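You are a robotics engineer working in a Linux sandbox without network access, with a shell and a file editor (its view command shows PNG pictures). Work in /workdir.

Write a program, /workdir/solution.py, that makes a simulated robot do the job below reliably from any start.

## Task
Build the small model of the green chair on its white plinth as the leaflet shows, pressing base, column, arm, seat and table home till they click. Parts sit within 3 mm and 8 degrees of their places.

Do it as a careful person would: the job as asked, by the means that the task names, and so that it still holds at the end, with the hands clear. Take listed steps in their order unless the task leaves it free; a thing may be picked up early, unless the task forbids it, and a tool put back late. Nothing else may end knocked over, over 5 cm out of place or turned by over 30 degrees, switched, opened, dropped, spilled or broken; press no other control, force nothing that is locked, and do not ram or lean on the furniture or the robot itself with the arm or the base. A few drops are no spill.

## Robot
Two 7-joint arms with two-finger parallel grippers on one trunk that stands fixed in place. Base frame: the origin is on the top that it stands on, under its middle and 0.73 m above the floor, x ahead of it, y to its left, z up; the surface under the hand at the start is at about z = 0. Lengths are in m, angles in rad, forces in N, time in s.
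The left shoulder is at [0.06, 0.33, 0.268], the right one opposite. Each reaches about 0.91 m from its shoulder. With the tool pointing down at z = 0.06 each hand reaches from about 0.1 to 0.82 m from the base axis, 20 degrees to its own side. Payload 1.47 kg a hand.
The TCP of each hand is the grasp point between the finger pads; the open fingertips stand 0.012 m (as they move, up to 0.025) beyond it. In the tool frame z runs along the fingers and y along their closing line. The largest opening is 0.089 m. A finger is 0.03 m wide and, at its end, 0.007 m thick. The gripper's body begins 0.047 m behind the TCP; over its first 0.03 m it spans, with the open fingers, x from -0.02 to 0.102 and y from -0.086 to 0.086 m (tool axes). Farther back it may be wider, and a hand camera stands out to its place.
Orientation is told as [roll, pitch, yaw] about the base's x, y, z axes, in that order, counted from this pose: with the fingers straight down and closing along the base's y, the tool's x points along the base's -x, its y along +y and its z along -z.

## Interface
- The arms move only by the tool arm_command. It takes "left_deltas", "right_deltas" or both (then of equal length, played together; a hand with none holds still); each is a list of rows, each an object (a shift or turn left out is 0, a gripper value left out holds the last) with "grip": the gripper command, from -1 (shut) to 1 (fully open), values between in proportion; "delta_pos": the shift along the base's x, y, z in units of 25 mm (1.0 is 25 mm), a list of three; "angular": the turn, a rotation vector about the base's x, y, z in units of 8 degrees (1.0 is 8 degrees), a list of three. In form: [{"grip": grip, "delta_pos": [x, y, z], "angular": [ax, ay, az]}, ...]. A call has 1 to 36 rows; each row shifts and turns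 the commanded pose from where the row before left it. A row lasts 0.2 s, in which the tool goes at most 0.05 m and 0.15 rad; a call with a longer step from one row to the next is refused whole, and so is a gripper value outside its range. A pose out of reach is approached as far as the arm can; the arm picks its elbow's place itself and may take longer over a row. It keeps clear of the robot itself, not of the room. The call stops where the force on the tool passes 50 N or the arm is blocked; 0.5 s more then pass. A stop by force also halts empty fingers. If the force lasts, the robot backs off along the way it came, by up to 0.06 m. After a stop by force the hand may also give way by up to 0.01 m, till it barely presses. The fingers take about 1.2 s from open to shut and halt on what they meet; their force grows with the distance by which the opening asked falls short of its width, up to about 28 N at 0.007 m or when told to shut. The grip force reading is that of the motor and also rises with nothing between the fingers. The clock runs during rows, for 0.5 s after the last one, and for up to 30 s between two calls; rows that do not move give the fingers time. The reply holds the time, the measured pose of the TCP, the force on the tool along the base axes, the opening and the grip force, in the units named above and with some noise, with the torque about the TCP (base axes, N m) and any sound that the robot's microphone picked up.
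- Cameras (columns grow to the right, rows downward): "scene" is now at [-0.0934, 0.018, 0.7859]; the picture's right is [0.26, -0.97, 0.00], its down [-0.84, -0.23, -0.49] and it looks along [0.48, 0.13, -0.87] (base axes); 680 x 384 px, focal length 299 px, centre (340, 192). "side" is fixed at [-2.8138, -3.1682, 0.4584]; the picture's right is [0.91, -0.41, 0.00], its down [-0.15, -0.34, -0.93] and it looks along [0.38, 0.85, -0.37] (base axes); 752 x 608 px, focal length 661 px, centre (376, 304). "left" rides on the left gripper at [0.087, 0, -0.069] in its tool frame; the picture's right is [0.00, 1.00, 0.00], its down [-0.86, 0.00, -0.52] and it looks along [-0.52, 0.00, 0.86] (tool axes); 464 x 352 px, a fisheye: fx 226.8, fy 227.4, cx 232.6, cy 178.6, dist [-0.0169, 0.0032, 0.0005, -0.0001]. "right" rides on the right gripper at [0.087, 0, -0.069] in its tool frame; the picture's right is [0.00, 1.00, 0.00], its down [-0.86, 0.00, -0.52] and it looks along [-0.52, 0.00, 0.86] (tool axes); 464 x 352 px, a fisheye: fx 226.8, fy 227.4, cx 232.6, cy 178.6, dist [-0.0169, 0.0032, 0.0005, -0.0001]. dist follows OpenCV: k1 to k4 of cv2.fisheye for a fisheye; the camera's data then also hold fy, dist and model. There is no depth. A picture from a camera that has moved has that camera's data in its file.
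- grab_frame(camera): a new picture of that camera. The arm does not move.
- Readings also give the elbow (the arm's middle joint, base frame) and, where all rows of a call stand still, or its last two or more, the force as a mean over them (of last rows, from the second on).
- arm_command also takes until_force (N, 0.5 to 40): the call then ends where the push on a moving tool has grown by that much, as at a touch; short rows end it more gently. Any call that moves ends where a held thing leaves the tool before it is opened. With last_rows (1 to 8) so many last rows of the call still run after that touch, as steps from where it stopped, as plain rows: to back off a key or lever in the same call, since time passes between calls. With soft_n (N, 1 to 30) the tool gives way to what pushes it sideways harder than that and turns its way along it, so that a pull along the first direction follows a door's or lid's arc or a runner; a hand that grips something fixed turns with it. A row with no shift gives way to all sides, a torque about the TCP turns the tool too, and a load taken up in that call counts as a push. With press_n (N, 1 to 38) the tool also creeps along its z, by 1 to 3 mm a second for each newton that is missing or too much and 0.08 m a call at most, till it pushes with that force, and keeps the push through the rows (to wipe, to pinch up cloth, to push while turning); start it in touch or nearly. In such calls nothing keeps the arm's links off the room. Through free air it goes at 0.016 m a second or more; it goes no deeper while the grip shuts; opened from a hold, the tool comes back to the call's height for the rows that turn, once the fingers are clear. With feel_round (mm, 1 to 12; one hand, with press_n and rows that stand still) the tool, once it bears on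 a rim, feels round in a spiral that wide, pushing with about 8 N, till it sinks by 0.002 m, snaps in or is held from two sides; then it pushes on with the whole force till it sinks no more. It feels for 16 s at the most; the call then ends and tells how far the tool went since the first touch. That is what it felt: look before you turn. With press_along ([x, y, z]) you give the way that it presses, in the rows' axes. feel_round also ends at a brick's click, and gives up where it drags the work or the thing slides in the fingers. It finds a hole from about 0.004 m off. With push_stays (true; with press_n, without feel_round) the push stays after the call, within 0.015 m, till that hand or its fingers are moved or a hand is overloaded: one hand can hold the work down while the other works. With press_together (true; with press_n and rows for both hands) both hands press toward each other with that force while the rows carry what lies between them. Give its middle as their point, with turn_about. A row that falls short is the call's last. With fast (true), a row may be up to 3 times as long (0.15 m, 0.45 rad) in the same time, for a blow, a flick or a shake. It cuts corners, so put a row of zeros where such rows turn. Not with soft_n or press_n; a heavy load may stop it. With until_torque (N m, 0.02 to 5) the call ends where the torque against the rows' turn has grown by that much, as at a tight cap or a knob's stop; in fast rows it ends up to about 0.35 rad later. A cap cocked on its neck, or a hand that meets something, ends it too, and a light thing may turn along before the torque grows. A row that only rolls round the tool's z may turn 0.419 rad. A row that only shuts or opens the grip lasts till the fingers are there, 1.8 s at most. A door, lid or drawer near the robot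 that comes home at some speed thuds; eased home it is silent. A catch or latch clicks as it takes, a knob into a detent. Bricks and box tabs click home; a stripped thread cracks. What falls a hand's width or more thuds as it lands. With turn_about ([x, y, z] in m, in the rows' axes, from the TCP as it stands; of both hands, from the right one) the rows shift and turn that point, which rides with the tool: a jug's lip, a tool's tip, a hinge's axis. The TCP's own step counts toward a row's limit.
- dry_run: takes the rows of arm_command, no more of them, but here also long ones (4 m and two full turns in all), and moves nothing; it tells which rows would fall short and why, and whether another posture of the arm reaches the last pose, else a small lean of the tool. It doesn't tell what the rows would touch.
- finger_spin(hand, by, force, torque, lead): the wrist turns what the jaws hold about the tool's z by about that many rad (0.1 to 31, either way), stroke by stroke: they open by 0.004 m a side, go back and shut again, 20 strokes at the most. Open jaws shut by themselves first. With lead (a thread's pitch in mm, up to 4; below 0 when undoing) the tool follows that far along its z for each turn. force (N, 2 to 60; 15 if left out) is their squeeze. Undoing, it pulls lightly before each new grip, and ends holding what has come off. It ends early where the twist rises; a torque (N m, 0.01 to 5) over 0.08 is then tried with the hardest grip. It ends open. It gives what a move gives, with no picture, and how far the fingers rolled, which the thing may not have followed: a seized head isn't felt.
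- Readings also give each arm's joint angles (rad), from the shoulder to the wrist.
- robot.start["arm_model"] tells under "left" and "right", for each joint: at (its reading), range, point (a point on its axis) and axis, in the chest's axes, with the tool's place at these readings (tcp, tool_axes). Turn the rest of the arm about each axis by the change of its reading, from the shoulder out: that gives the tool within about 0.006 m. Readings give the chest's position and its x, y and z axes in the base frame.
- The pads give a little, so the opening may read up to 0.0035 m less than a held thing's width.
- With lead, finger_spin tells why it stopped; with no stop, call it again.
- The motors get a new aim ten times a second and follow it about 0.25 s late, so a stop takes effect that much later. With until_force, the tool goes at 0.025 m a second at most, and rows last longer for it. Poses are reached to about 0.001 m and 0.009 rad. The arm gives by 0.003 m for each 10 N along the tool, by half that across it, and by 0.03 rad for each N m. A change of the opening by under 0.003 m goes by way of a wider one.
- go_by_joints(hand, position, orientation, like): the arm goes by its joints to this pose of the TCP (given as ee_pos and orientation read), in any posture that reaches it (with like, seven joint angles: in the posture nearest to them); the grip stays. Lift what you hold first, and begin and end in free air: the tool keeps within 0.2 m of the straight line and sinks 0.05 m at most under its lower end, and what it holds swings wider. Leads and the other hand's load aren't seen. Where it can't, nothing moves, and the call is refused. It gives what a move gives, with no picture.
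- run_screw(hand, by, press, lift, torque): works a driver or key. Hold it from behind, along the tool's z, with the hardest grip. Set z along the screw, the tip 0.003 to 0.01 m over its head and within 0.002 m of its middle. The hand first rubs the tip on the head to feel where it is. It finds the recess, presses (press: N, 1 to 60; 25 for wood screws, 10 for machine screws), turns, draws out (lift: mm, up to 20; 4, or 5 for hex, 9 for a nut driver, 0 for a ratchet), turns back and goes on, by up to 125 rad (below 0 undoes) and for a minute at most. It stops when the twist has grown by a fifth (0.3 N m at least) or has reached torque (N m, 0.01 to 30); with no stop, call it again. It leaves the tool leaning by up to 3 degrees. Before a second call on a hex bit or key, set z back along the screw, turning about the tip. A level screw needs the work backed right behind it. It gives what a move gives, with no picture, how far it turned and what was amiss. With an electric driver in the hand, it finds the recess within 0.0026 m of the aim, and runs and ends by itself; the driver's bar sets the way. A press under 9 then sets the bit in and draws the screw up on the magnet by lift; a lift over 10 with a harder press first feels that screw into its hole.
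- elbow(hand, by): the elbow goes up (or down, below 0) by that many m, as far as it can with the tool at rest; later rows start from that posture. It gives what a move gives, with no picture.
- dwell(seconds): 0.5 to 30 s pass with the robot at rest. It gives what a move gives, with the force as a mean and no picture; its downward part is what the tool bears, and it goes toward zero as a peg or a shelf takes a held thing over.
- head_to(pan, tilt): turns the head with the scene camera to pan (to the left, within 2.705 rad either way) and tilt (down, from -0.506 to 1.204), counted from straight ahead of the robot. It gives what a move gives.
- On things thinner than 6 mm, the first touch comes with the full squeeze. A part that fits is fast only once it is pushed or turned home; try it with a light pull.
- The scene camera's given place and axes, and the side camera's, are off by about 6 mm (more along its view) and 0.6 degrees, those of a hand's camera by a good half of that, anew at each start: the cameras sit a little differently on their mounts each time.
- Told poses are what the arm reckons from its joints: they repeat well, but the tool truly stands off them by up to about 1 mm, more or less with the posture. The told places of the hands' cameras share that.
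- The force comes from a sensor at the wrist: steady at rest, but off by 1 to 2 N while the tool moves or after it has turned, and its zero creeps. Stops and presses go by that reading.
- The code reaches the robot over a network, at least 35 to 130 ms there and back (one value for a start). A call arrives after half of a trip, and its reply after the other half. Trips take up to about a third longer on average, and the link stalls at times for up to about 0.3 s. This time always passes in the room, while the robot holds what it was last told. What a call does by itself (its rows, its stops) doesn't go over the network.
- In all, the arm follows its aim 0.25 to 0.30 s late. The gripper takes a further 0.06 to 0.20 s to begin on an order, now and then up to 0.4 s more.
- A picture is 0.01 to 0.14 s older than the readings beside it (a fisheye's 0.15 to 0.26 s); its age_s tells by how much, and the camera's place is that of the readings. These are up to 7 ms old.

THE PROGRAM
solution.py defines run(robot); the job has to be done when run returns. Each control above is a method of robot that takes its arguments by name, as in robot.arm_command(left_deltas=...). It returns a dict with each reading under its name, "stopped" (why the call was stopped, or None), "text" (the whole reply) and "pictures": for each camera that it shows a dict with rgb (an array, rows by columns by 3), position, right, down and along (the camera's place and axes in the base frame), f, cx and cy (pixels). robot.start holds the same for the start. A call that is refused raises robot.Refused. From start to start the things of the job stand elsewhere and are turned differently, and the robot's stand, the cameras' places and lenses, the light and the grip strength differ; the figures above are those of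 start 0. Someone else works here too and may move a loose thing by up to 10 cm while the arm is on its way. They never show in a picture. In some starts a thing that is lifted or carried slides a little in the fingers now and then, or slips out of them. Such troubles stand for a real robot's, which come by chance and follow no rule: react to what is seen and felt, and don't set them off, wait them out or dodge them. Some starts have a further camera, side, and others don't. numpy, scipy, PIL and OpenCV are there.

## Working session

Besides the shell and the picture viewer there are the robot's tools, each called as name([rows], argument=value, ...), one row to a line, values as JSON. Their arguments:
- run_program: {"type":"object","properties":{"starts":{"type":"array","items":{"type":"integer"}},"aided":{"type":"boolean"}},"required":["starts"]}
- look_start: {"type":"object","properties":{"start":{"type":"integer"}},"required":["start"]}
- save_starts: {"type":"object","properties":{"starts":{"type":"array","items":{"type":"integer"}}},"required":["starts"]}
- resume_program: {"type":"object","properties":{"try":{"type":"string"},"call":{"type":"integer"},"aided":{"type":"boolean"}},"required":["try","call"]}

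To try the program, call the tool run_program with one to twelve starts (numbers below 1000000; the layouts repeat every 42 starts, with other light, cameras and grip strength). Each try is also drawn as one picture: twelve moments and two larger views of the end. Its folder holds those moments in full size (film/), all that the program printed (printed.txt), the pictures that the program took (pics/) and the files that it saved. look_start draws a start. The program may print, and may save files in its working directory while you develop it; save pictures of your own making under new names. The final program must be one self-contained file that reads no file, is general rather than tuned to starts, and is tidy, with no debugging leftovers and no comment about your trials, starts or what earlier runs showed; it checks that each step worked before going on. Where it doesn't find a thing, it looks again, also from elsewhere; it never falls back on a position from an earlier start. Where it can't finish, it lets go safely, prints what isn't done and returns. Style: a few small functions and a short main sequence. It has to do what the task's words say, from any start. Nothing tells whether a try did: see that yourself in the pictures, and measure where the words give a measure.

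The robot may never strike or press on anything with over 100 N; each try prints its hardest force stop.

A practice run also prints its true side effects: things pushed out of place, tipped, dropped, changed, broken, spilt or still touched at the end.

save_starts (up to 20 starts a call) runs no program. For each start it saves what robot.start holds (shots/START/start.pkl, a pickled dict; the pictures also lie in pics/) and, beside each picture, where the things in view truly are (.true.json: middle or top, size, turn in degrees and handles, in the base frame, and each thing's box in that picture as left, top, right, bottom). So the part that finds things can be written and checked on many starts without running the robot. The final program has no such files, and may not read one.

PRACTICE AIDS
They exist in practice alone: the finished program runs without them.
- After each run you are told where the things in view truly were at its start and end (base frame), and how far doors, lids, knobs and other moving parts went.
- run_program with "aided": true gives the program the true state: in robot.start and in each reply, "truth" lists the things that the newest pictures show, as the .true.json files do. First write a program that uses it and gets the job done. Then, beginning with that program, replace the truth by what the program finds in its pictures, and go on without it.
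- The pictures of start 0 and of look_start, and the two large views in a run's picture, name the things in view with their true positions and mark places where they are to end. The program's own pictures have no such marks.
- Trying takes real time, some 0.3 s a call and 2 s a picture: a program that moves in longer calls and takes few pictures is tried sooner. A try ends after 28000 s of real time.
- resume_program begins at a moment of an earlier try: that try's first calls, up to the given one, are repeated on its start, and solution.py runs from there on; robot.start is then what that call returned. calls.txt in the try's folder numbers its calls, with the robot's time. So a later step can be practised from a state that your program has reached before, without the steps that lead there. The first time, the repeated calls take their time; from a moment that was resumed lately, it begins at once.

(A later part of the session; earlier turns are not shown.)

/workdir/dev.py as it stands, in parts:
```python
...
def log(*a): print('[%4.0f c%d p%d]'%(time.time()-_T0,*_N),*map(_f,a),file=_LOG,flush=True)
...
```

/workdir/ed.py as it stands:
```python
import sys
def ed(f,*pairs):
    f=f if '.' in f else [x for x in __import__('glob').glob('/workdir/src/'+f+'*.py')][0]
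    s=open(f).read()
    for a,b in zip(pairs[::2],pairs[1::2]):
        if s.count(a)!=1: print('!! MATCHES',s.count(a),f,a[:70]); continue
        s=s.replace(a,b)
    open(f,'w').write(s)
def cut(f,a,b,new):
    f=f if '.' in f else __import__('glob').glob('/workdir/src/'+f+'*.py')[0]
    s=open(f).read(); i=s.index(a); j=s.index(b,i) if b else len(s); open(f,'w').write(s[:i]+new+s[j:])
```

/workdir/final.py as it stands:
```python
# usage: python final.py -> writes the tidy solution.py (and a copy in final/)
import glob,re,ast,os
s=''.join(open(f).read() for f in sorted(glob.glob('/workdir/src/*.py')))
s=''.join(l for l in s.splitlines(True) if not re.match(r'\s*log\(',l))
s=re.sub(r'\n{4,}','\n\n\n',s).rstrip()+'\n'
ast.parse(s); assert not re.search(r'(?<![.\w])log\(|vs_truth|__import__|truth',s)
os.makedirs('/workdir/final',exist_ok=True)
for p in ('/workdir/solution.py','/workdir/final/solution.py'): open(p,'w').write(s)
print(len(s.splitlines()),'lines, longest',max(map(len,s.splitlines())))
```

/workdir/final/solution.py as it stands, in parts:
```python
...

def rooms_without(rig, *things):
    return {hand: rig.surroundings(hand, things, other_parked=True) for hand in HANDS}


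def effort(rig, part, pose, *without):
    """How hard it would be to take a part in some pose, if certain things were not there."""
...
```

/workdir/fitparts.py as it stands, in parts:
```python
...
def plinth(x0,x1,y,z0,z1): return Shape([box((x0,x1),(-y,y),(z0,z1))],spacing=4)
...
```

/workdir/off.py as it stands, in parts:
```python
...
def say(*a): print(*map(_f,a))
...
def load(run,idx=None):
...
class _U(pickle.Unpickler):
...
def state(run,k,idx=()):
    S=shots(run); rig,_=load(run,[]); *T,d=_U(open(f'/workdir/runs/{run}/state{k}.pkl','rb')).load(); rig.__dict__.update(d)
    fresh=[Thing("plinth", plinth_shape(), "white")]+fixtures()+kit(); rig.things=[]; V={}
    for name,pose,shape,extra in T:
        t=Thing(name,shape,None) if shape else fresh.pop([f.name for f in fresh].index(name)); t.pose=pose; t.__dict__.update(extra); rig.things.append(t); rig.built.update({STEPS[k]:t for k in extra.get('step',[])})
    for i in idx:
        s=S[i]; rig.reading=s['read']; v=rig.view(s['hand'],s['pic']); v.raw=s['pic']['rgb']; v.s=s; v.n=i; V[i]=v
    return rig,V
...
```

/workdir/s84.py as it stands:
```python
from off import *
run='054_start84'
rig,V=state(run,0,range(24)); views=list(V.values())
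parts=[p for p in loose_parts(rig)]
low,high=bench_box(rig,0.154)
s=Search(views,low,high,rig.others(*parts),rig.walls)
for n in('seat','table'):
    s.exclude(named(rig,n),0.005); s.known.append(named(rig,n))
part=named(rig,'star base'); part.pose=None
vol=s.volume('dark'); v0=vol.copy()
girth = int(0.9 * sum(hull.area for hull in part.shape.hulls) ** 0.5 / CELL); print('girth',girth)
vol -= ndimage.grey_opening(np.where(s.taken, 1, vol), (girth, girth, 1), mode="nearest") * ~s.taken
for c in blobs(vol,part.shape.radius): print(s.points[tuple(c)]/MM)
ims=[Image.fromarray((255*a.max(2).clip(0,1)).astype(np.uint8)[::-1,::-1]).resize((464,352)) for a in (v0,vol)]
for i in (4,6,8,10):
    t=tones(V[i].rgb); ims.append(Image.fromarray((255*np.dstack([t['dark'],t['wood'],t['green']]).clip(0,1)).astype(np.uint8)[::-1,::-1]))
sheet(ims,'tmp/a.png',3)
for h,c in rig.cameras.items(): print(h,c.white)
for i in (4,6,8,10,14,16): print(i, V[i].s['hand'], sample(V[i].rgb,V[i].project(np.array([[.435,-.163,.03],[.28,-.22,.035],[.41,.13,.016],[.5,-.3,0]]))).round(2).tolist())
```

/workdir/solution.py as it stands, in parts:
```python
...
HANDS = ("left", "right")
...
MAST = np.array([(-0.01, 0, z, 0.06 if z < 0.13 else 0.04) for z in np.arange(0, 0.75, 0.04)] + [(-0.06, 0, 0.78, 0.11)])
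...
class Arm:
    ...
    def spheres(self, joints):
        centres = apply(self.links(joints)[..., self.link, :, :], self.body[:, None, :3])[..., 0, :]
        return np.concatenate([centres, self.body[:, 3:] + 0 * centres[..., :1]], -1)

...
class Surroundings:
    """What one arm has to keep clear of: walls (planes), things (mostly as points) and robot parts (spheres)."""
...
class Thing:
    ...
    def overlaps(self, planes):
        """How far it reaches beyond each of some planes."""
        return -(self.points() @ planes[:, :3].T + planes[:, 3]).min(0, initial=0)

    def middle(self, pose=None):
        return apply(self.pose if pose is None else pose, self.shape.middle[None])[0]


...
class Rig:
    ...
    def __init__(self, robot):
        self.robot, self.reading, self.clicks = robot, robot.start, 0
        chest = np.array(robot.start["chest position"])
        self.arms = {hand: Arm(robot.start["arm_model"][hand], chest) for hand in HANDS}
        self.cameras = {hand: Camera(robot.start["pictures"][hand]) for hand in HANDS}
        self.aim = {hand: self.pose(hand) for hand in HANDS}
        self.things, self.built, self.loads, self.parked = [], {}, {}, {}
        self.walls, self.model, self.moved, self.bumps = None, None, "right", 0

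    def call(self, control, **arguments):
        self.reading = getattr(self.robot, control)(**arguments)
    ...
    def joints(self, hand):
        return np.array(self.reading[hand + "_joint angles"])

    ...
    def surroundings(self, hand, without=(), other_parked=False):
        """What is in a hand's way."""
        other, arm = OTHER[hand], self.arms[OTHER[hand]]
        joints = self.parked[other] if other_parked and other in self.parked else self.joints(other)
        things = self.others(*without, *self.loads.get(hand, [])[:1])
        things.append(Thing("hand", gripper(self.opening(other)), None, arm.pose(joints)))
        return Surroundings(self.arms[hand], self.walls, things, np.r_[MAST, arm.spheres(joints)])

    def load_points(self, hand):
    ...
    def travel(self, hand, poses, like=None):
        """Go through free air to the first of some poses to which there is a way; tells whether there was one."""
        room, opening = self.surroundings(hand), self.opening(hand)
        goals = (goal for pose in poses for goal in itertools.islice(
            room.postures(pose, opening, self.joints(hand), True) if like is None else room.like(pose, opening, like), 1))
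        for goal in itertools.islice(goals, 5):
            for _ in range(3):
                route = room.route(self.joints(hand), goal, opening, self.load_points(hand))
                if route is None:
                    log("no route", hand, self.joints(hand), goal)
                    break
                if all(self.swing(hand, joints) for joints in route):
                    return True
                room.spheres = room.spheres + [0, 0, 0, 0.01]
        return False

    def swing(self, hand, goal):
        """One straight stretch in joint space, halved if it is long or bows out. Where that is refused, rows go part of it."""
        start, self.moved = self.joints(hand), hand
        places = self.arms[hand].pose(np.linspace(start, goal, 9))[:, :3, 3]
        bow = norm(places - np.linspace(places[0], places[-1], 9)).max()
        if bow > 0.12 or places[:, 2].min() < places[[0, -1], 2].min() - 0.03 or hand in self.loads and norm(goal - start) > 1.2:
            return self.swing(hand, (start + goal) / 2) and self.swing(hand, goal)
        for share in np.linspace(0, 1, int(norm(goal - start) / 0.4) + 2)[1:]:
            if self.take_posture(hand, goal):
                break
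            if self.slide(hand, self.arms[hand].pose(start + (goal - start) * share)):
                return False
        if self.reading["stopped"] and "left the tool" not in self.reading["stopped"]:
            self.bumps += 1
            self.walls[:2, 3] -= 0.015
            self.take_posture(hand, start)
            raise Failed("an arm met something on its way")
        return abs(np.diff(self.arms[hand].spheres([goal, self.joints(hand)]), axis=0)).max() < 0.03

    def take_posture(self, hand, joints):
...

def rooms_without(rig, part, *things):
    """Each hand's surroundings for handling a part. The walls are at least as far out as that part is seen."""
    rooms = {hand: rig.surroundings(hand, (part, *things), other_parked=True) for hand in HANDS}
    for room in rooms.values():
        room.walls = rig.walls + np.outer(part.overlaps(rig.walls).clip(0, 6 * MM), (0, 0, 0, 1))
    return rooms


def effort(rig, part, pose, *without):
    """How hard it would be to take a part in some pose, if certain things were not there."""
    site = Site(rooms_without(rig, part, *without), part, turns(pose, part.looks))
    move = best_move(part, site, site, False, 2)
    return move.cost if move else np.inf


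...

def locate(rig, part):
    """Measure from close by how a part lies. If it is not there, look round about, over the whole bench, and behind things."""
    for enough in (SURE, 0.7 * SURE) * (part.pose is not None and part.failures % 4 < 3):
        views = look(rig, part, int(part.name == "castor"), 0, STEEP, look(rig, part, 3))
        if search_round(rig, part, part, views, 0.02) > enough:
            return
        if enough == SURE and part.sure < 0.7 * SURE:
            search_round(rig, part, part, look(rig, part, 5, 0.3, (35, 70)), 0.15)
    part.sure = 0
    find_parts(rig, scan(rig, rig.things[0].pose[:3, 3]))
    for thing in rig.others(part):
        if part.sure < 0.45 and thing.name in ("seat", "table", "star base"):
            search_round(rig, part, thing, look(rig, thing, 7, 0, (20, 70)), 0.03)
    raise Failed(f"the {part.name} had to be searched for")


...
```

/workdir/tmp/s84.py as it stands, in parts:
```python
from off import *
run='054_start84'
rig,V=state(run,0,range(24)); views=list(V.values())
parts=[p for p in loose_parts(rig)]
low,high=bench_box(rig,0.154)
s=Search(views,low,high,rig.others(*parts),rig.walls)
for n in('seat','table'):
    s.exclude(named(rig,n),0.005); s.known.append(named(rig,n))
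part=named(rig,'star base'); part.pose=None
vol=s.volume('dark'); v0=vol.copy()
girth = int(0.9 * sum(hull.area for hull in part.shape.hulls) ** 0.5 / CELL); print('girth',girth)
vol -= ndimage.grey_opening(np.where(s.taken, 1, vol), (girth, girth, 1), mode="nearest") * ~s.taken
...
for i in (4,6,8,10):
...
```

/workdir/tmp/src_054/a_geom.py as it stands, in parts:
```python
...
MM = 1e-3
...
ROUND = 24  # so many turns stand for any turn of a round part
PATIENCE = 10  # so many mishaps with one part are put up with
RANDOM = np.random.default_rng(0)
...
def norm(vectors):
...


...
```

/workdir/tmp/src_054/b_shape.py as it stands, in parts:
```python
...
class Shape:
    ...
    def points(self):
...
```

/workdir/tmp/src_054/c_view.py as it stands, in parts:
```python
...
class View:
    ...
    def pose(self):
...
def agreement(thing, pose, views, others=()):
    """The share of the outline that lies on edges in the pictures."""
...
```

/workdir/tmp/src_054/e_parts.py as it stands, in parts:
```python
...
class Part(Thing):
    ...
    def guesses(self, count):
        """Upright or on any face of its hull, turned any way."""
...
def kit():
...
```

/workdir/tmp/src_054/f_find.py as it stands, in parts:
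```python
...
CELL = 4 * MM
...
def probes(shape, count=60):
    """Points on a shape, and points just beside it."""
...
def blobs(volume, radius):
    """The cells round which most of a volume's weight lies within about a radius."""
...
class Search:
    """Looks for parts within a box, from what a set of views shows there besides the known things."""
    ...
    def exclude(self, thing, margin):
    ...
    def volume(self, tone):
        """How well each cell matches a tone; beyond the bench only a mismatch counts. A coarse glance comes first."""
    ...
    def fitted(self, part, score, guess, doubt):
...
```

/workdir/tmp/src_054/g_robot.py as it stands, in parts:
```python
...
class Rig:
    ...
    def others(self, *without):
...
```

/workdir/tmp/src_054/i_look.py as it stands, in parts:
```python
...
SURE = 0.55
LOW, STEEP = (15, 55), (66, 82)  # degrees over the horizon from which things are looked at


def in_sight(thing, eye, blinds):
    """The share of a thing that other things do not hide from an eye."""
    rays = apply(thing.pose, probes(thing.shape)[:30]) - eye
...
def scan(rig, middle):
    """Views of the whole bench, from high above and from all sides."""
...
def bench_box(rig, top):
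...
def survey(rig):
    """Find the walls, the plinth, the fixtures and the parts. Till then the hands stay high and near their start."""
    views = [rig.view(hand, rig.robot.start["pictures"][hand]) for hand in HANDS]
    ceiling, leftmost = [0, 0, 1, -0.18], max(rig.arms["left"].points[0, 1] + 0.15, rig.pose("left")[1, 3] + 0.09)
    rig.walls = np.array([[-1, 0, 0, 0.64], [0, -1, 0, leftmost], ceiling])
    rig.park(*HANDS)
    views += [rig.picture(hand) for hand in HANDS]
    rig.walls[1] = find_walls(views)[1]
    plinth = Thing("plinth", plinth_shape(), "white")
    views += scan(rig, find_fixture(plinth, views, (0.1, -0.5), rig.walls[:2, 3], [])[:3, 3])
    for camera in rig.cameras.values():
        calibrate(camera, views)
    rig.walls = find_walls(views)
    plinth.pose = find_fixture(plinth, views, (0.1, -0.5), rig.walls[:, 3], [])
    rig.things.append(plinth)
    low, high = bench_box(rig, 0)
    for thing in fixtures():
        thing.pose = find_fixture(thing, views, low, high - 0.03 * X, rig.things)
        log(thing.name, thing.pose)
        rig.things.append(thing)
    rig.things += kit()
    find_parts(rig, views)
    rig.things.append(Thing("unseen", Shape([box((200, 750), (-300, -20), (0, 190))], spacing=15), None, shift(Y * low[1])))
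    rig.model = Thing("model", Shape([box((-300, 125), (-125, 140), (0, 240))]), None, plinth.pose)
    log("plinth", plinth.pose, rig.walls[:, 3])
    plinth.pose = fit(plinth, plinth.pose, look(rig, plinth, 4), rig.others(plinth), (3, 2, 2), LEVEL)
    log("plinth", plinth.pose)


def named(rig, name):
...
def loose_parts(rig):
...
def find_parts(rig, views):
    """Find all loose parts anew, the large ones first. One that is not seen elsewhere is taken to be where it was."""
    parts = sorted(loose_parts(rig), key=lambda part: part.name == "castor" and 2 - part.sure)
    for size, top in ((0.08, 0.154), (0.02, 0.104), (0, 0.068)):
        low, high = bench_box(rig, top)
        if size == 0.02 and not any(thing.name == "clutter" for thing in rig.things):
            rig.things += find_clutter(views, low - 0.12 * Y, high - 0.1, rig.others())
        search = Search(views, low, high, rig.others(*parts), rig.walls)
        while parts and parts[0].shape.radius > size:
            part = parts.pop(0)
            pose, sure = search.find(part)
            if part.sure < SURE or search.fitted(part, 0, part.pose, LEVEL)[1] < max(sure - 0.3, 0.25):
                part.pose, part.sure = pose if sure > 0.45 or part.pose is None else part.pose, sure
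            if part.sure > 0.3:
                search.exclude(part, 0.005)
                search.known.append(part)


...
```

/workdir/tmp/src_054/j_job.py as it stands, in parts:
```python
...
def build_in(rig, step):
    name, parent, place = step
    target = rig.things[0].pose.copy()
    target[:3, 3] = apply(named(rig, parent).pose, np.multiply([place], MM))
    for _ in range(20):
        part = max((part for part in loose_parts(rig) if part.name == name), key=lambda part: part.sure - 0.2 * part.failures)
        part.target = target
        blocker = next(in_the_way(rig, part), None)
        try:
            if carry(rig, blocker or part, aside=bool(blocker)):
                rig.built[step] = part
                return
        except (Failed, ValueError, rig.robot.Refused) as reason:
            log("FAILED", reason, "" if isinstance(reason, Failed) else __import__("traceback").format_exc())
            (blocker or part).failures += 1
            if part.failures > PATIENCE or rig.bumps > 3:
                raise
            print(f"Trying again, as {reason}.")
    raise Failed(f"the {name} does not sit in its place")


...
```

View /workdir/tmp/a.png

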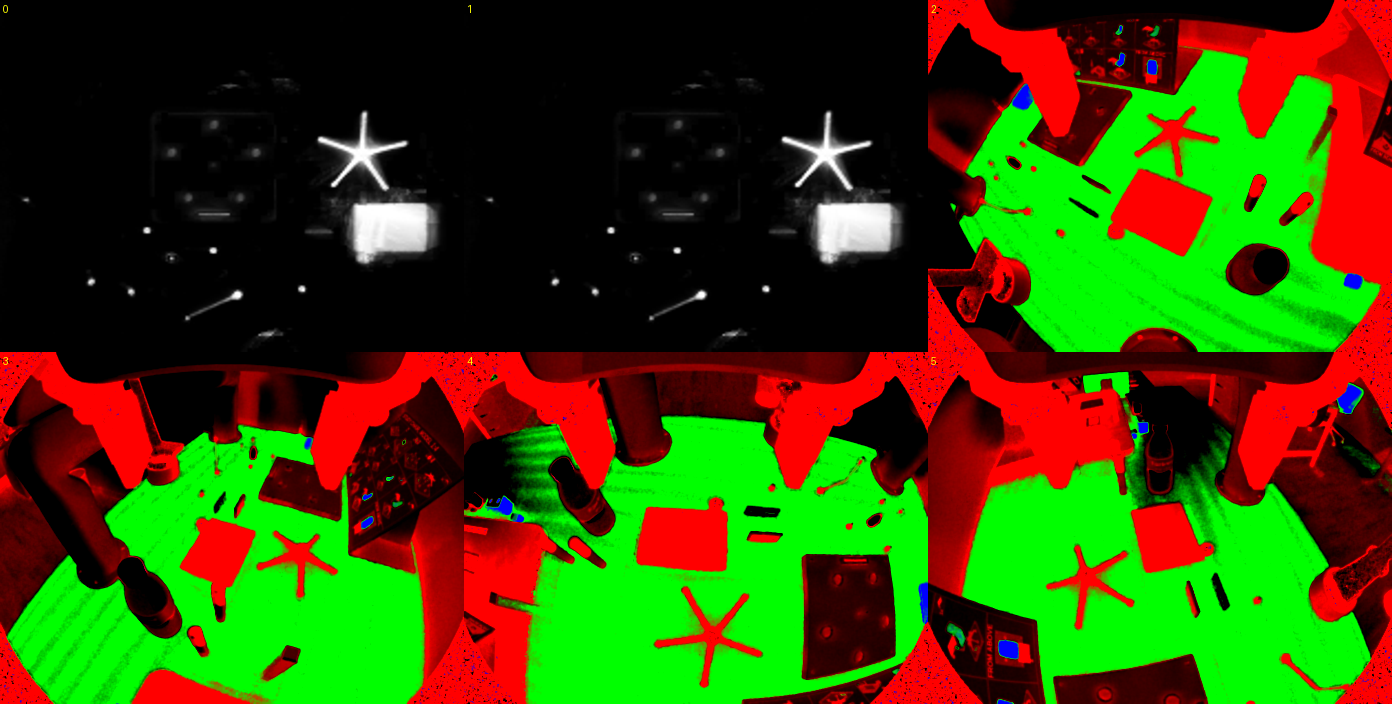

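```bash
cd /workdir && cat > s85.py <<'EOF'
from off import *
print([(p.name,round(p.shape.radius,3)) for p in kit()[:9]])
import re
for r in sorted(glob.glob('runs/04[789]_*')+glob.glob('runs/05[04]_*')):
    try: *T,d=_U(open(r+'/state0.pkl','rb')).load()
    except Exception as e: print(r,e); continue
    print(r[5:],[(n,round(e['sure'],2)) for n,p,s,e in T if 'sure' in e and e['sure']<0.55],end='; ')
EOF
sed -i 's/^from off import \*/from off import *\nfrom off import _U/' s85.py; OMP_NUM_THREADS=1 timeout 300 python s85.py | sed 's/np.float64//g' | head -30
cat >> s84.py <<'EOF'
w=[ndimage.gaussian_filter(np.maximum(vol, 0), share * part.shape.radius / CELL, truncate=2.5, mode="nearest") for share in (0.4, 1)]; w=w[0]-.8*w[1]
print([w[tuple(c)]/w.max() for c in blobs(vol,part.shape.radius)])
EOF
OMP_NUM_THREADS=1 timeout 300 python s84.py | tail -1
```

```text
[('seat', (0.103)), ('table', (0.092)), ('star base', (0.095)), ('sign', (0.034)), ('tablet', (0.032)), ('bottle', (0.024)), ('swing arm', (0.074)), ('column', (0.04)), ('castor', (0.011))]
047_start1 []; 047_start12 []; 047_start14 []; 047_start2 []; 047_start26 [('swing arm', (0.5))]; 047_start4 []; 047_start40 []; 048_start10 []; 048_start13 []; 048_start3 []; 048_start34 []; 048_start5 []; 048_start6 []; 048_start9 []; 049_start15 []; 049_start21 []; 049_start23 []; 049_start24 []; 049_start27 []; 049_start30 []; 049_start31 []; 050_start28 []; 050_start29 [('column', (0.49))]; 050_start32 []; 050_start33 [('swing arm', (0.3)), ('column', (0.46))]; 050_start35 [('column', (0.5))]; 050_start36 []; 050_start37 []; 054_start38 []; 054_start41 []; 054_start49 []; 054_start50 []; 054_start52 []; 054_start81 [('column', (0.54))]; 054_start84 [('star base', (0.13)), ('castor', (0.45)), ('castor', (0.42)), ('castor',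 (0.4)), ('castor', (0.39))]; [np.float32(1.0), np.float32(0.31925738), np.float32(0.03155992)]
```

```bash
cd /workdir && cat > s84.py <<'EOF'
from off import *
run='054_start84'
rig,V=state(run,0,range(24)); views=list(V.values())
parts=[p for p in loose_parts(rig)]
low,high=bench_box(rig,0.154)
s=Search(views,low,high,rig.others(*parts),rig.walls)
for n in('seat','table'):
    s.exclude(named(rig,n),0.005); s.known.append(named(rig,n))
part=named(rig,'star base'); part.pose=None
for k in range(3):
  for g in s.guesses(part,0):
    f=s.fitted(part,*g)
    if g[1][0,3]>.37: say(g[0],g[1],'->',f[1],f[2],agreement(part,f[2],f[3],s.known))
  print()
EOF
OMP_NUM_THREADS=1 timeout 300 python s84.py | head -40
```

```text
0.5681 <[432.8, -163.5, 0.4] [-1.0, 0.6, 141.5]> -> 0.9043 <[431.9, -163.6, -1.2] [-0.1, 0.2, 140.6]> 0.9043

0.559 <[432.3, -163.4, 0.2] [1.4, -2.5, 68.6]> -> 0.9114 <[431.9, -163.6, -1.2] [-0.2, 0.1, 68.6]> 0.9114

0.5615 <[432.4, -163.5, 1.3] [-1.6, -0.1, 141.8]> -> 0.9036 <[431.9, -163.6, -1.2] [-0.1, 0.2, 140.6]> 0.9036
```

```bash
cd /workdir && cat > s84.py <<'EOF'
from off import *
import off
run='054_start84'
for idx in (range(24),range(45,65)):
    rig,V=state(run,0,idx); views=list(V.values())
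    parts=[p for p in loose_parts(rig)]
    low,high=bench_box(rig,0.154)
    s=Search(views,low,high,[t for t in rig.others(*parts) if t.name not in('unseen','clutter') or idx[0]],rig.walls)
    for n in('seat','table'):
        s.exclude(named(rig,n),0.005); s.known.append(named(rig,n))
    part=named(rig,'star base'); part.pose=None
    vol=s.volume('dark'); girth=31
    vol -= ndimage.grey_opening(np.where(s.taken, 1, vol), (girth, girth, 1), mode="nearest") * ~s.taken
    print([ (s.points[tuple(c)]/MM).round().tolist() for c in blobs(vol,part.shape.radius)])
    w=[ndimage.gaussian_filter(np.maximum(vol, 0), share * part.shape.radius / CELL, truncate=2.5, mode="nearest") for share in (0.4, 1)]; w=w[0]-.8*w[1]
    line=np.linspace([.288,-.207,.056],[.5,-.137,.01],16); print(np.round(ndimage.map_coordinates(w/w.max(),((line-low)/CELL).T,order=1),2))
EOF
OMP_NUM_THREADS=1 timeout 300 python s84.py | head -40
```

```text
[[288.0, -203.0, 52.0], [432.0, -159.0, 24.0], [340.0, -347.0, 152.0], [324.0, 109.0, 36.0]]
[1.   0.95 0.81 0.62 0.44 0.3  0.23 0.23 0.28 0.33 0.35 0.33 0.28 0.2  0.13 0.07]
[[288.0, -207.0, 56.0], [432.0, -163.0, 24.0], [332.0, 117.0, 36.0]]
[1.   0.94 0.79 0.59 0.41 0.28 0.21 0.22 0.26 0.31 0.33 0.31 0.26 0.19 0.12 0.06]
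```

```bash
cd /workdir && cat > s84.py <<'EOF'
from off import *
run='054_start84'
rig,V=state(run,0,range(24)); views=list(V.values())
parts=[p for p in loose_parts(rig)]
low,high=bench_box(rig,0.154)
s=Search(views,low,high,rig.others(*parts),rig.walls)
for n in('seat','table'):
    s.exclude(named(rig,n),0.005); s.known.append(named(rig,n))
s2=Search(views,low,high,s.known,rig.walls)
part=named(rig,'star base'); part.pose=None
for S in (s,s2):
    out=[]
    for k in range(10):
        probes.cache_clear()
        out.append(sum(norm(g[1][:3,3]-(.432,-.1636,0))<.005 for g in S.guesses(part,0)))
    print(np.array(out))
EOF
OMP_NUM_THREADS=1 timeout 400 python s84.py | head -40
```

```text
[1 1 1 1 0 1 1 1 1 1]
[1 1 1 1 1 1 1 1 1 1]
```

```bash
cd /workdir && cat > e.py <<'EOF'
from ed import *
ed('i','''    for size, top in ((0.08, 0.154), (0.02, 0.104), (0, 0.068)):
''','''    for top, *names in SEARCHES:
''','''        if size == 0.02 and not any(''','''        if "sign" in names and not any(''',
'''        while parts and parts[0].shape.radius > size:''','''        while parts and parts[0].name in names:''',
'''LOW, STEEP = (15, 55), (66, 82)  # degrees over the horizon from which things are looked at
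''','''LOW, STEEP = (15, 55), (66, 82)  # degrees over the horizon from which things are looked at
# Up to which height, and in which order, the parts are searched for. Each search disregards what those before it found.
SEARCHES = [(0.154, "seat", "table"), (0.13, "star base"), (0.104, "sign", "tablet", "bottle", "swing arm", "column"),
            (0.068, "castor")]
''',
'''    log("plinth", plinth.pose, rig.walls[:, 3])
''','''    if min(part.sure for part in loose_parts(rig)) < 0.45:
        find_parts(rig, scan(rig, plinth.pose[:3, 3]))
    log("plinth", plinth.pose, rig.walls[:, 3])
''')
ed('a','PATIENCE = 10','PATIENCE = 15')
ed('j','for _ in range(20):\n        part = max','for _ in range(2 * PATIENCE):\n        part = max')
EOF
python e.py; rm -f s84.py s85.py
grep -B12 "no way to carry the swing" runs/053_start29/log.txt | sed -E 's/, / /g' | cut -c1-260 | tail -9; echo; grep -B14 -A12 "no way to carry the seat" runs/054_start41/log.txt | sed -E 's/, / /g' | cut -c1-240 | tail -24
```

```text
[1190 c416 p84] sits? column [0.276 -0.333 0.244] 0.1857
[1190 c416 p84] === STEP 8 swing arm cpu 172.8
[1210 c432 p87] swing arm 0.5918 0.8217 <[139.4 257.7 10.2] [23.2 104.5 -93.9]> 0.5918 0.8178 <[139.4 257.7 10.2] [23.3 104.5 -93.9]>
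[1211 c432 p87] move swing arm True 2.412 left take 1.196 31° leave 1.216 61° 0 <[-38.0 5.6 14.8] [49.5 126.9 70.8]> <[409.5 104.9 111.2] [-0.0 -0.0 -0.2]>
[1218 c439 p88] pregrasp 0.7873 [-0.5 -0.1 -1.6] t90/91
[1221 c442 p88] width 0.0068 0.0068
[1232 c450 p88] POSTURE OFF left [0.986 -0.096 0.216 2.417 -0.948 1.445 -2.239] [1.348 0.026 -0.21 2.428 -1.022 1.343 -2.147] [0.949 0.026 0.19 2.429 -1.03 1.349 -2.142]
[1235 c452 p88] POSTURE OFF left [0.724 -0.093 0.052 2.276 -1.377 2.096 -2.541] [1.348 0.026 -0.21 2.428 -1.022 1.343 -2.147] [0.895 0.028 0.246 2.426 -1.03 1.353 -2.142]
[1246 c459 p88] FAILED there is no way to carry the swing arm 

[1021 c572 p112]    vs truth [-0.2 0.0 -0.2] t0/0
[1026 c574 p112] lowered [0.647 0.031 5.008] [1.7 -0.1 0.1]
[1029 c575 p112] heard snap
[1029 c575 p112] felt 1 [1.647 0.131 -1.792] [-0.036 0.276 -0.103] [0.3 -0.1 0.2] stopped in row 8 (left hand): it sank and bears again or is held from two sides; the commanded pose is now the measured one
[1041 c585 p114] check 0.9627 [-0.1 -0.7 -0.2] t0/0
[1041 c585 p114] sits? swing arm [0.973 -0.339 -1.366] 0.635
[1041 c585 p114] === STEP 9 seat cpu 152.3
[1061 c599 p117] seat 0.6344 0.8123 <[479.7 624.8 18.4] [-7.7 37.3 2.5]> 0.6344 0.8117 <[479.7 624.8 18.4] [-7.7 37.3 2.5]>
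[1079 c599 p117] move seat False 11.33 left take 3.416 60° leave 4.523 73° 0 <[-70.7 -6.2 12.2] [46.1 86.0 92.1]> <[245.9 560.1 20.0] [6.5 26.0 -27.4]>
[1097 c609 p118] pregrasp 0.6745 [-1.0 -1.8 1.4] t38/38
[1102 c612 p118] width 0.0065 0.006
[1112 c617 p118] FAILED there is no way to carry the seat 
[1146 c633 p121] seat 0.6911 0.8527 <[476.2 624.0 17.0] [-0.9 36.2 2.1]> 0.6911 0.8513 <[476.3 624.0 17.0] [-0.9 36.2 2.1]>
[1168 c633 p121] move seat False 12.78 left take 1.237 49° leave 6.05 74° 0 <[-38.0 -66.2 19.9] [18.9 123.1 106.6]> <[304.2 580.6 20.0] [15.6 23.3 -66.3]>
[1183 c638 p122] pregrasp 0.9279 [-1.0 -1.3 1.2] t36/37
[1185 c641 p122] width 0.0137 0.01204
[1189 c643 p122] FAILED the fingers did not close on the seat as they should 
[1212 c654 p125] seat 0.6972 0.9554 <[476.7 624.1 17.2] [-1.0 36.3 2.2]> 0.6656 0.9556 <[476.7 624.1 17.2] [-1.0 36.3 2.2]>
[1238 c654 p125] move seat False 12.28 left take 2.485 62° leave 5.901 71° 0 <[-72.0 -3.2 12.1] [-71.4 52.9 -61.9]> <[310.4 570.5 20.0] [2.7 26.4 -11.6]>
[1259 c660 p126] pregrasp 0.7176 [-1.5 -1.1 1.4] t36/37
[1264 c663 p126] width 0.0065 0.006
[1280 c670 p127] in hand 0.08242 0.1957 <[0.9 1.6 -0.2] [0.9 -0.4 -5.1]>
[1280 c670 p127]    vs truth [-2.4 -0.3 9.5] t26/33
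[1286 c671 p127] lowered [0.501 0.841 8.29] [0.3 0.1 0.1]
```

```bash
cd /workdir && grep "plinth" runs/054_start41/log.txt | head -2; sed -n '/=== STEP 9 /,/=== STEP 10/p' runs/054_start41/log.txt | tail -n +20 | sed -E 's/, / /g' | cut -c1-200 | head -20; awk '$1>=609 && $1<=618' runs/054_start41/moves.txt | sed -E 's/, / /g' | cut -c1-200; cat why2.py | head -40
```

```text
[ 289 c69 p24] plinth <[408.4, 302.7, -0.0] [-0.0, 0.0, 0.0]> [0.735, 0.685]
[ 318 c84 p28] plinth <[407.9, 303.0, 0.0] [-0.0, 0.0, -0.1]>
[1326 c690 p130] move seat True 1.427 left take 1.261 48° leave 0.1652 23° 0 <[76.7 2.2 115.8] [113.3 -108.7 -2.7]> <[408.7 303.8 119.4] [-0.0 0.0 -0.1]>
[1336 c695 p131] pregrasp 0.6838 [-1.4 -0.5 1.2] t27/28
[1339 c698 p131] width 0.0057 0.005
[1356 c709 p134] in hand 0.5774 0.6696 <[-0.3 1.6 -1.6] [0.3 -0.7 0.3]>
[1356 c709 p134]    vs truth [-0.3 0.8 -1.2] t0/0
[1361 c711 p134] lowered [0.942 0.172 -0.297] [0.0 0.9 0.1]
[1362 c712 p134] straight [1.742 0.672 0.503] [0.256 -0.048 0.039] [-0.5 0.3 -0.9]
[1364 c713 p134] heard snap
[1364 c713 p134] pressed 3 [1.842 0.972 -2.197] [0.256 -0.048 0.039] [-1.2 0.6 2.1] None
[1375 c722 p136] check 0.9075 [0.3 0.2 -1.0] t0/0
[1375 c722 p136] sits? seat [0.767 0.314 -0.359] 0.5702
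[1375 c722 p136] === STEP 10 table cpu 248.8
610 arm_command left <[422.9 613.9 76.9] [74.8 117.7 75.3]> [-0.2 0.2 0.1] w16.0 {'until_force': 5} 
611 arm_command left <[431.9 620.8 70.7] [74.8 117.7 75.3]> [0.1 0.0 -0.1] w16.0 {'until_force': 4} 
612 arm_command left <[432.4 621.0 72.4] [73.9 117.5 75.6]> [0.1 0.0 2.8] w6.5 {} 
613 arm_command left <[432.1 607.2 116.3] [74.4 118.0 75.1]> [0.1 0.1 -0.7] w6.5 {'until_force': 12} 
614 go_by_joints left <[431.6 620.1 116.5] [74.5 118.0 75.1]> [0.1 -0.1 -0.7] w6.5 {} 
615 arm_command left <[432.2 620.5 74.7] [74.3 117.5 75.5]> [0.6 0.4 -0.6] w6.5 {'until_force': 3} stopped in row 15 (left hand): the force on the tool changed by as much as was asked; the commanded p
616 arm_command left <[431.4 620.1 74.7] [74.8 117.9 75.1]> [0.0 0.0 -0.3] w16.0 {} 
617 arm_command left <[395.4 594.7 99.0] [74.6 117.9 75.2]> [0.2 -0.2 -0.1] w16.0 {'until_force': 10} 
618 go_by_joints left <[380.7 583.2 135.7] [74.7 117.9 74.9]> [0.2 -0.1 0.0] w16.0 {} 
# usage: python why2.py RUN STEP name "x,y,z,rx,ry,rz" [plan]
from why import *
def setup(run,k,name,pose):
    rig,_=state(run,k); d=dummy(run); d.park(*HANDS); d.things,d.built,d.parked=rig.things,rig.built,d.parked
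    p=next(t for t in loose_parts(d) if t.name.startswith(name) and (name!='table' or t.name=='table'))
    if pose is not None: p.pose=pose
    st=next(s for s in STEPS if s[0]==p.name and s not in d.built); p.target=d.things[0].pose.copy(); p.target[:3,3]=apply(named(d,st[1]).pose,np.multiply([st[2]],MM))
    return d,p
def why(rig,p):
    for h in HANDS:
        r=rooms_without(rig,p)[h]; R=collections.defaultdict(list)
        for i,g in enumerate(p.grasps):
          if p.allows(i):
            for pose in turns(p.pose,p.looks): k,nm,v=stage(r,pose@g.first,g.width+SPARE/2); R[k,nm].append(v)
        print(h,', '.join('%s %d (%.0f)'%(k[1],len(v),max(v)*1e3) for k,v in sorted(R.items())))
if __name__=='__main__':
    rig,p=setup(sys.argv[1],int(sys.argv[2]),sys.argv[3],P(*eval(sys.argv[4]))); why(rig,p); print('effort',effort(rig,p,p.pose),rig.walls[:,3])
    if sys.argv[5:]:
        t=time.time(); m,f=_plan(rig,p) if 0 else off.__dict__['plan'](rig,p); print(OUT,time.time()-t)
```

```bash
cd /workdir && cat > e.py <<'EOF'
from ed import *
cut('h','def rooms_without','def effort','''def rooms_without(rig, *things):
    return {hand: rig.surroundings(hand, things, other_parked=True) for hand in HANDS}


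''')
ed('g','''        self.walls, self.model, self.moved, self.bumps = None, None, "right", 0
''','''        self.walls, self.model, self.moved, self.bumps = None, None, "right", 0
        self.leeway = 0  # how far beyond each wall the part at hand is seen, so that the wall must stand farther out
''','''        return Surroundings(self.arms[hand], self.walls, things, np.r_[MAST, arm.spheres(joints)])
''','''        walls = self.walls + np.outer(self.leeway, (0, 0, 0, 1))
        return Surroundings(self.arms[hand], walls, things, np.r_[MAST, arm.spheres(joints)])
''','''                if all(self.swing(hand, joints) for joints in route):
''','''                if all(self.swing(hand, joints) for joints in route) or self.stands(hand, goal, from_link=2):
''','''        return abs(np.diff(self.arms[hand].spheres([goal, self.joints(hand)]), axis=0)).max() < 0.03
''','''        return self.stands(hand, goal)

    def stands(self, hand, joints, from_link=0):
        """Whether an arm's links are about where a posture has them."""
        arm = self.arms[hand]
        return abs(arm.spheres(joints) - arm.spheres(self.joints(hand)))[arm.link >= from_link].max() < 0.03
''')
ed('j','''    locate(rig, part)
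    hardness =''','''    locate(rig, part)
    rig.leeway = part.overlaps(rig.walls).clip(0, 6 * MM)
    hardness =''')
EOF
python e.py; grep -n "rooms_without" src/*.py *.py | grep -v solution.py | cut -c1-120
```

```text
src/h_plan.py:69:def rooms_without(rig, *things):
src/h_plan.py:75:    site = Site(rooms_without(rig, part, *without), part, turns(pose, part.looks))
src/h_plan.py:117:    rooms, astray = rooms_without(rig, part), np.arange(part.looks) % (part.looks // part.folds) > 0
src/h_plan.py:137:    points, rooms = part.points(), rooms_without(rig, part)
e.py:2:cut('h','def rooms_without','def effort','''def rooms_without(rig, *things):
sites.py:5:    run,name=a.split(':'); rig=dummy(run); rig.park(*HANDS); p=named(rig,name); rooms=rooms_without(rig,p); y
why2.py:11:        r=rooms_without(rig,p)[h]; R=collections.defaultdict(list)
```

```bash
cd /workdir && grep -n "leeway\|def stands\|SEARCHES\|PATIENCE" src/*.py | cut -c1-150 && python final.py && (python -m pyflakes solution.py 2>&1 | head) && OMP_NUM_THREADS=1 timeout 200 python why2.py 054_start84 8 swing "152.3,59.2,0.8,-1.1,-2.9,-26.9" plan | cut -c1-200 | head
```

```text
src/a_geom.py:30:PATIENCE = 15  # so many mishaps with one part are put up with
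src/g_robot.py:16:        self.leeway = 0  # how far beyond each wall the part at hand is seen, so that the wall must stand farther out
src/g_robot.py:53:        walls = self.walls + np.outer(self.leeway, (0, 0, 0, 1))
src/g_robot.py:97:    def stands(self, hand, joints, from_link=0):
src/i_look.py:8:SEARCHES = [(0.154, "seat", "table"), (0.13, "star base"), (0.104, "sign", "tablet", "bottle", "swing arm", "column"),
src/i_look.py:104:    for top, *names in SEARCHES:
src/j_job.py:157:    rig.leeway = part.overlaps(rig.walls).clip(0, 6 * MM)
src/j_job.py:227:    for _ in range(2 * PATIENCE):
src/j_job.py:238:            if part.failures > PATIENCE or rig.bumps > 3:
1859 lines, longest 136
python3.13: No module named pyflakes
left bench 7770 (0), things 94 (0), robot 375 (0), ik 956 (0), arm 265 (17), own 14 (19), ends 108 (102), OK 424 (0)
right bench 7770 (0), things 94 (0), robot 1519 (0), ik 26 (0), arm 192 (18), ends 151 (24), OK 254 (0)
effort 2.6701685256615453 [0.74 0.49]
[] 1.5080993175506592
```

```bash
cd /workdir && cat > s84.py <<'EOF'
from off import *
for run in('054_start84','054_start81'):
    rig,V=state(run,0,range(24)); rig.things=[t for t in rig.things if t.name not in('clutter','unseen')]
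    for p in loose_parts(rig): p.pose,p.sure=None,0
    t=time.time(); find_parts(rig,list(V.values()))
    print(round(time.time()-t),[(p.name[:4],float(round(p.sure,2)),(p.middle()*1e3).round().astype(int).tolist()) for p in loose_parts(rig)],sum(t.name=='clutter' for t in rig.things))
r=np.random.default_rng(2412); L=r.permutation(42); print([(int(42*r.integers(3,20000)+l),int(l)) for l in L])
EOF
OMP_NUM_THREADS=1 timeout 400 python s84.py | head; rm s84.py; cp -r src tmp/src_055; md5sum solution.py
```

```text
27 [('seat', 0.94, [445, 362, 79]), ('tabl', 0.83, [272, -216, 27]), ('star', 0.91, [439, -164, 21]), ('sign', 0.84, [229, -87, 27]), ('tabl', 0.95, [276, -87, 29]), ('bott', 0.88, [225, 180, 35]), ('swin', 0.98, [129, 104, 43]), ('colu', 0.71, [341, 444, 52]), ('cast', 0.92, [164, -56, 11]), ('cast', 0.87, [280, 225, 11]), ('cast', 0.93, [177, 326, 11]), ('cast', 0.9, [158, 254, 11]), ('cast', 0.77, [240, 105, 23])] 5
27 [('seat', 0.91, [400, 308, 73]), ('tabl', 0.78, [247, -206, 21]), ('star', 0.91, [437, -117, 21]), ('sign', 0.89, [228, -85, 27]), ('tabl', 0.93, [275, -86, 30]), ('bott', 0.86, [130, 148, 23]), ('swin', 0.92, [187, 397, 56]), ('colu', 0.54, [249, 420, 52]), ('cast', 0.97, [199, 115, 11]), ('cast', 0.77, [279, 117, 11]), ('cast', 0.93, [158, -69, 11]), ('cast', 0.94, [138, -106, 11]), ('cast', 0.9, [258, 4, 23])] 5
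[(731176, 40), (402085, 19), (552026, 20), (412598, 32), (618614, 38), (24050, 26), (430374, 0), (694607, 11), (498254, 8), (748236, 6), (650063, 29), (85515, 3), (22813, 7), (394960, 34), (353340, 36), (782806, 10), (407007, 27), (198312, 30), (503485, 31), (346344, 12), (160747, 13), (697629, 9), (153443, 17), (412287, 15), (699680, 2), (332431, 1), (439815, 33), (157523, 23), (275373, 21), (523147, 37), (409024, 28), (711378, 24), (294509, 5), (597233, 35), (313842, 18), (616448, 14), (624539, 41), (573484, 16), (124114, 4), (412969, 25), (293829, 39), (404818, 22)]
bc2dc6096432c30334e6ddcdf4687ee0  solution.py
```

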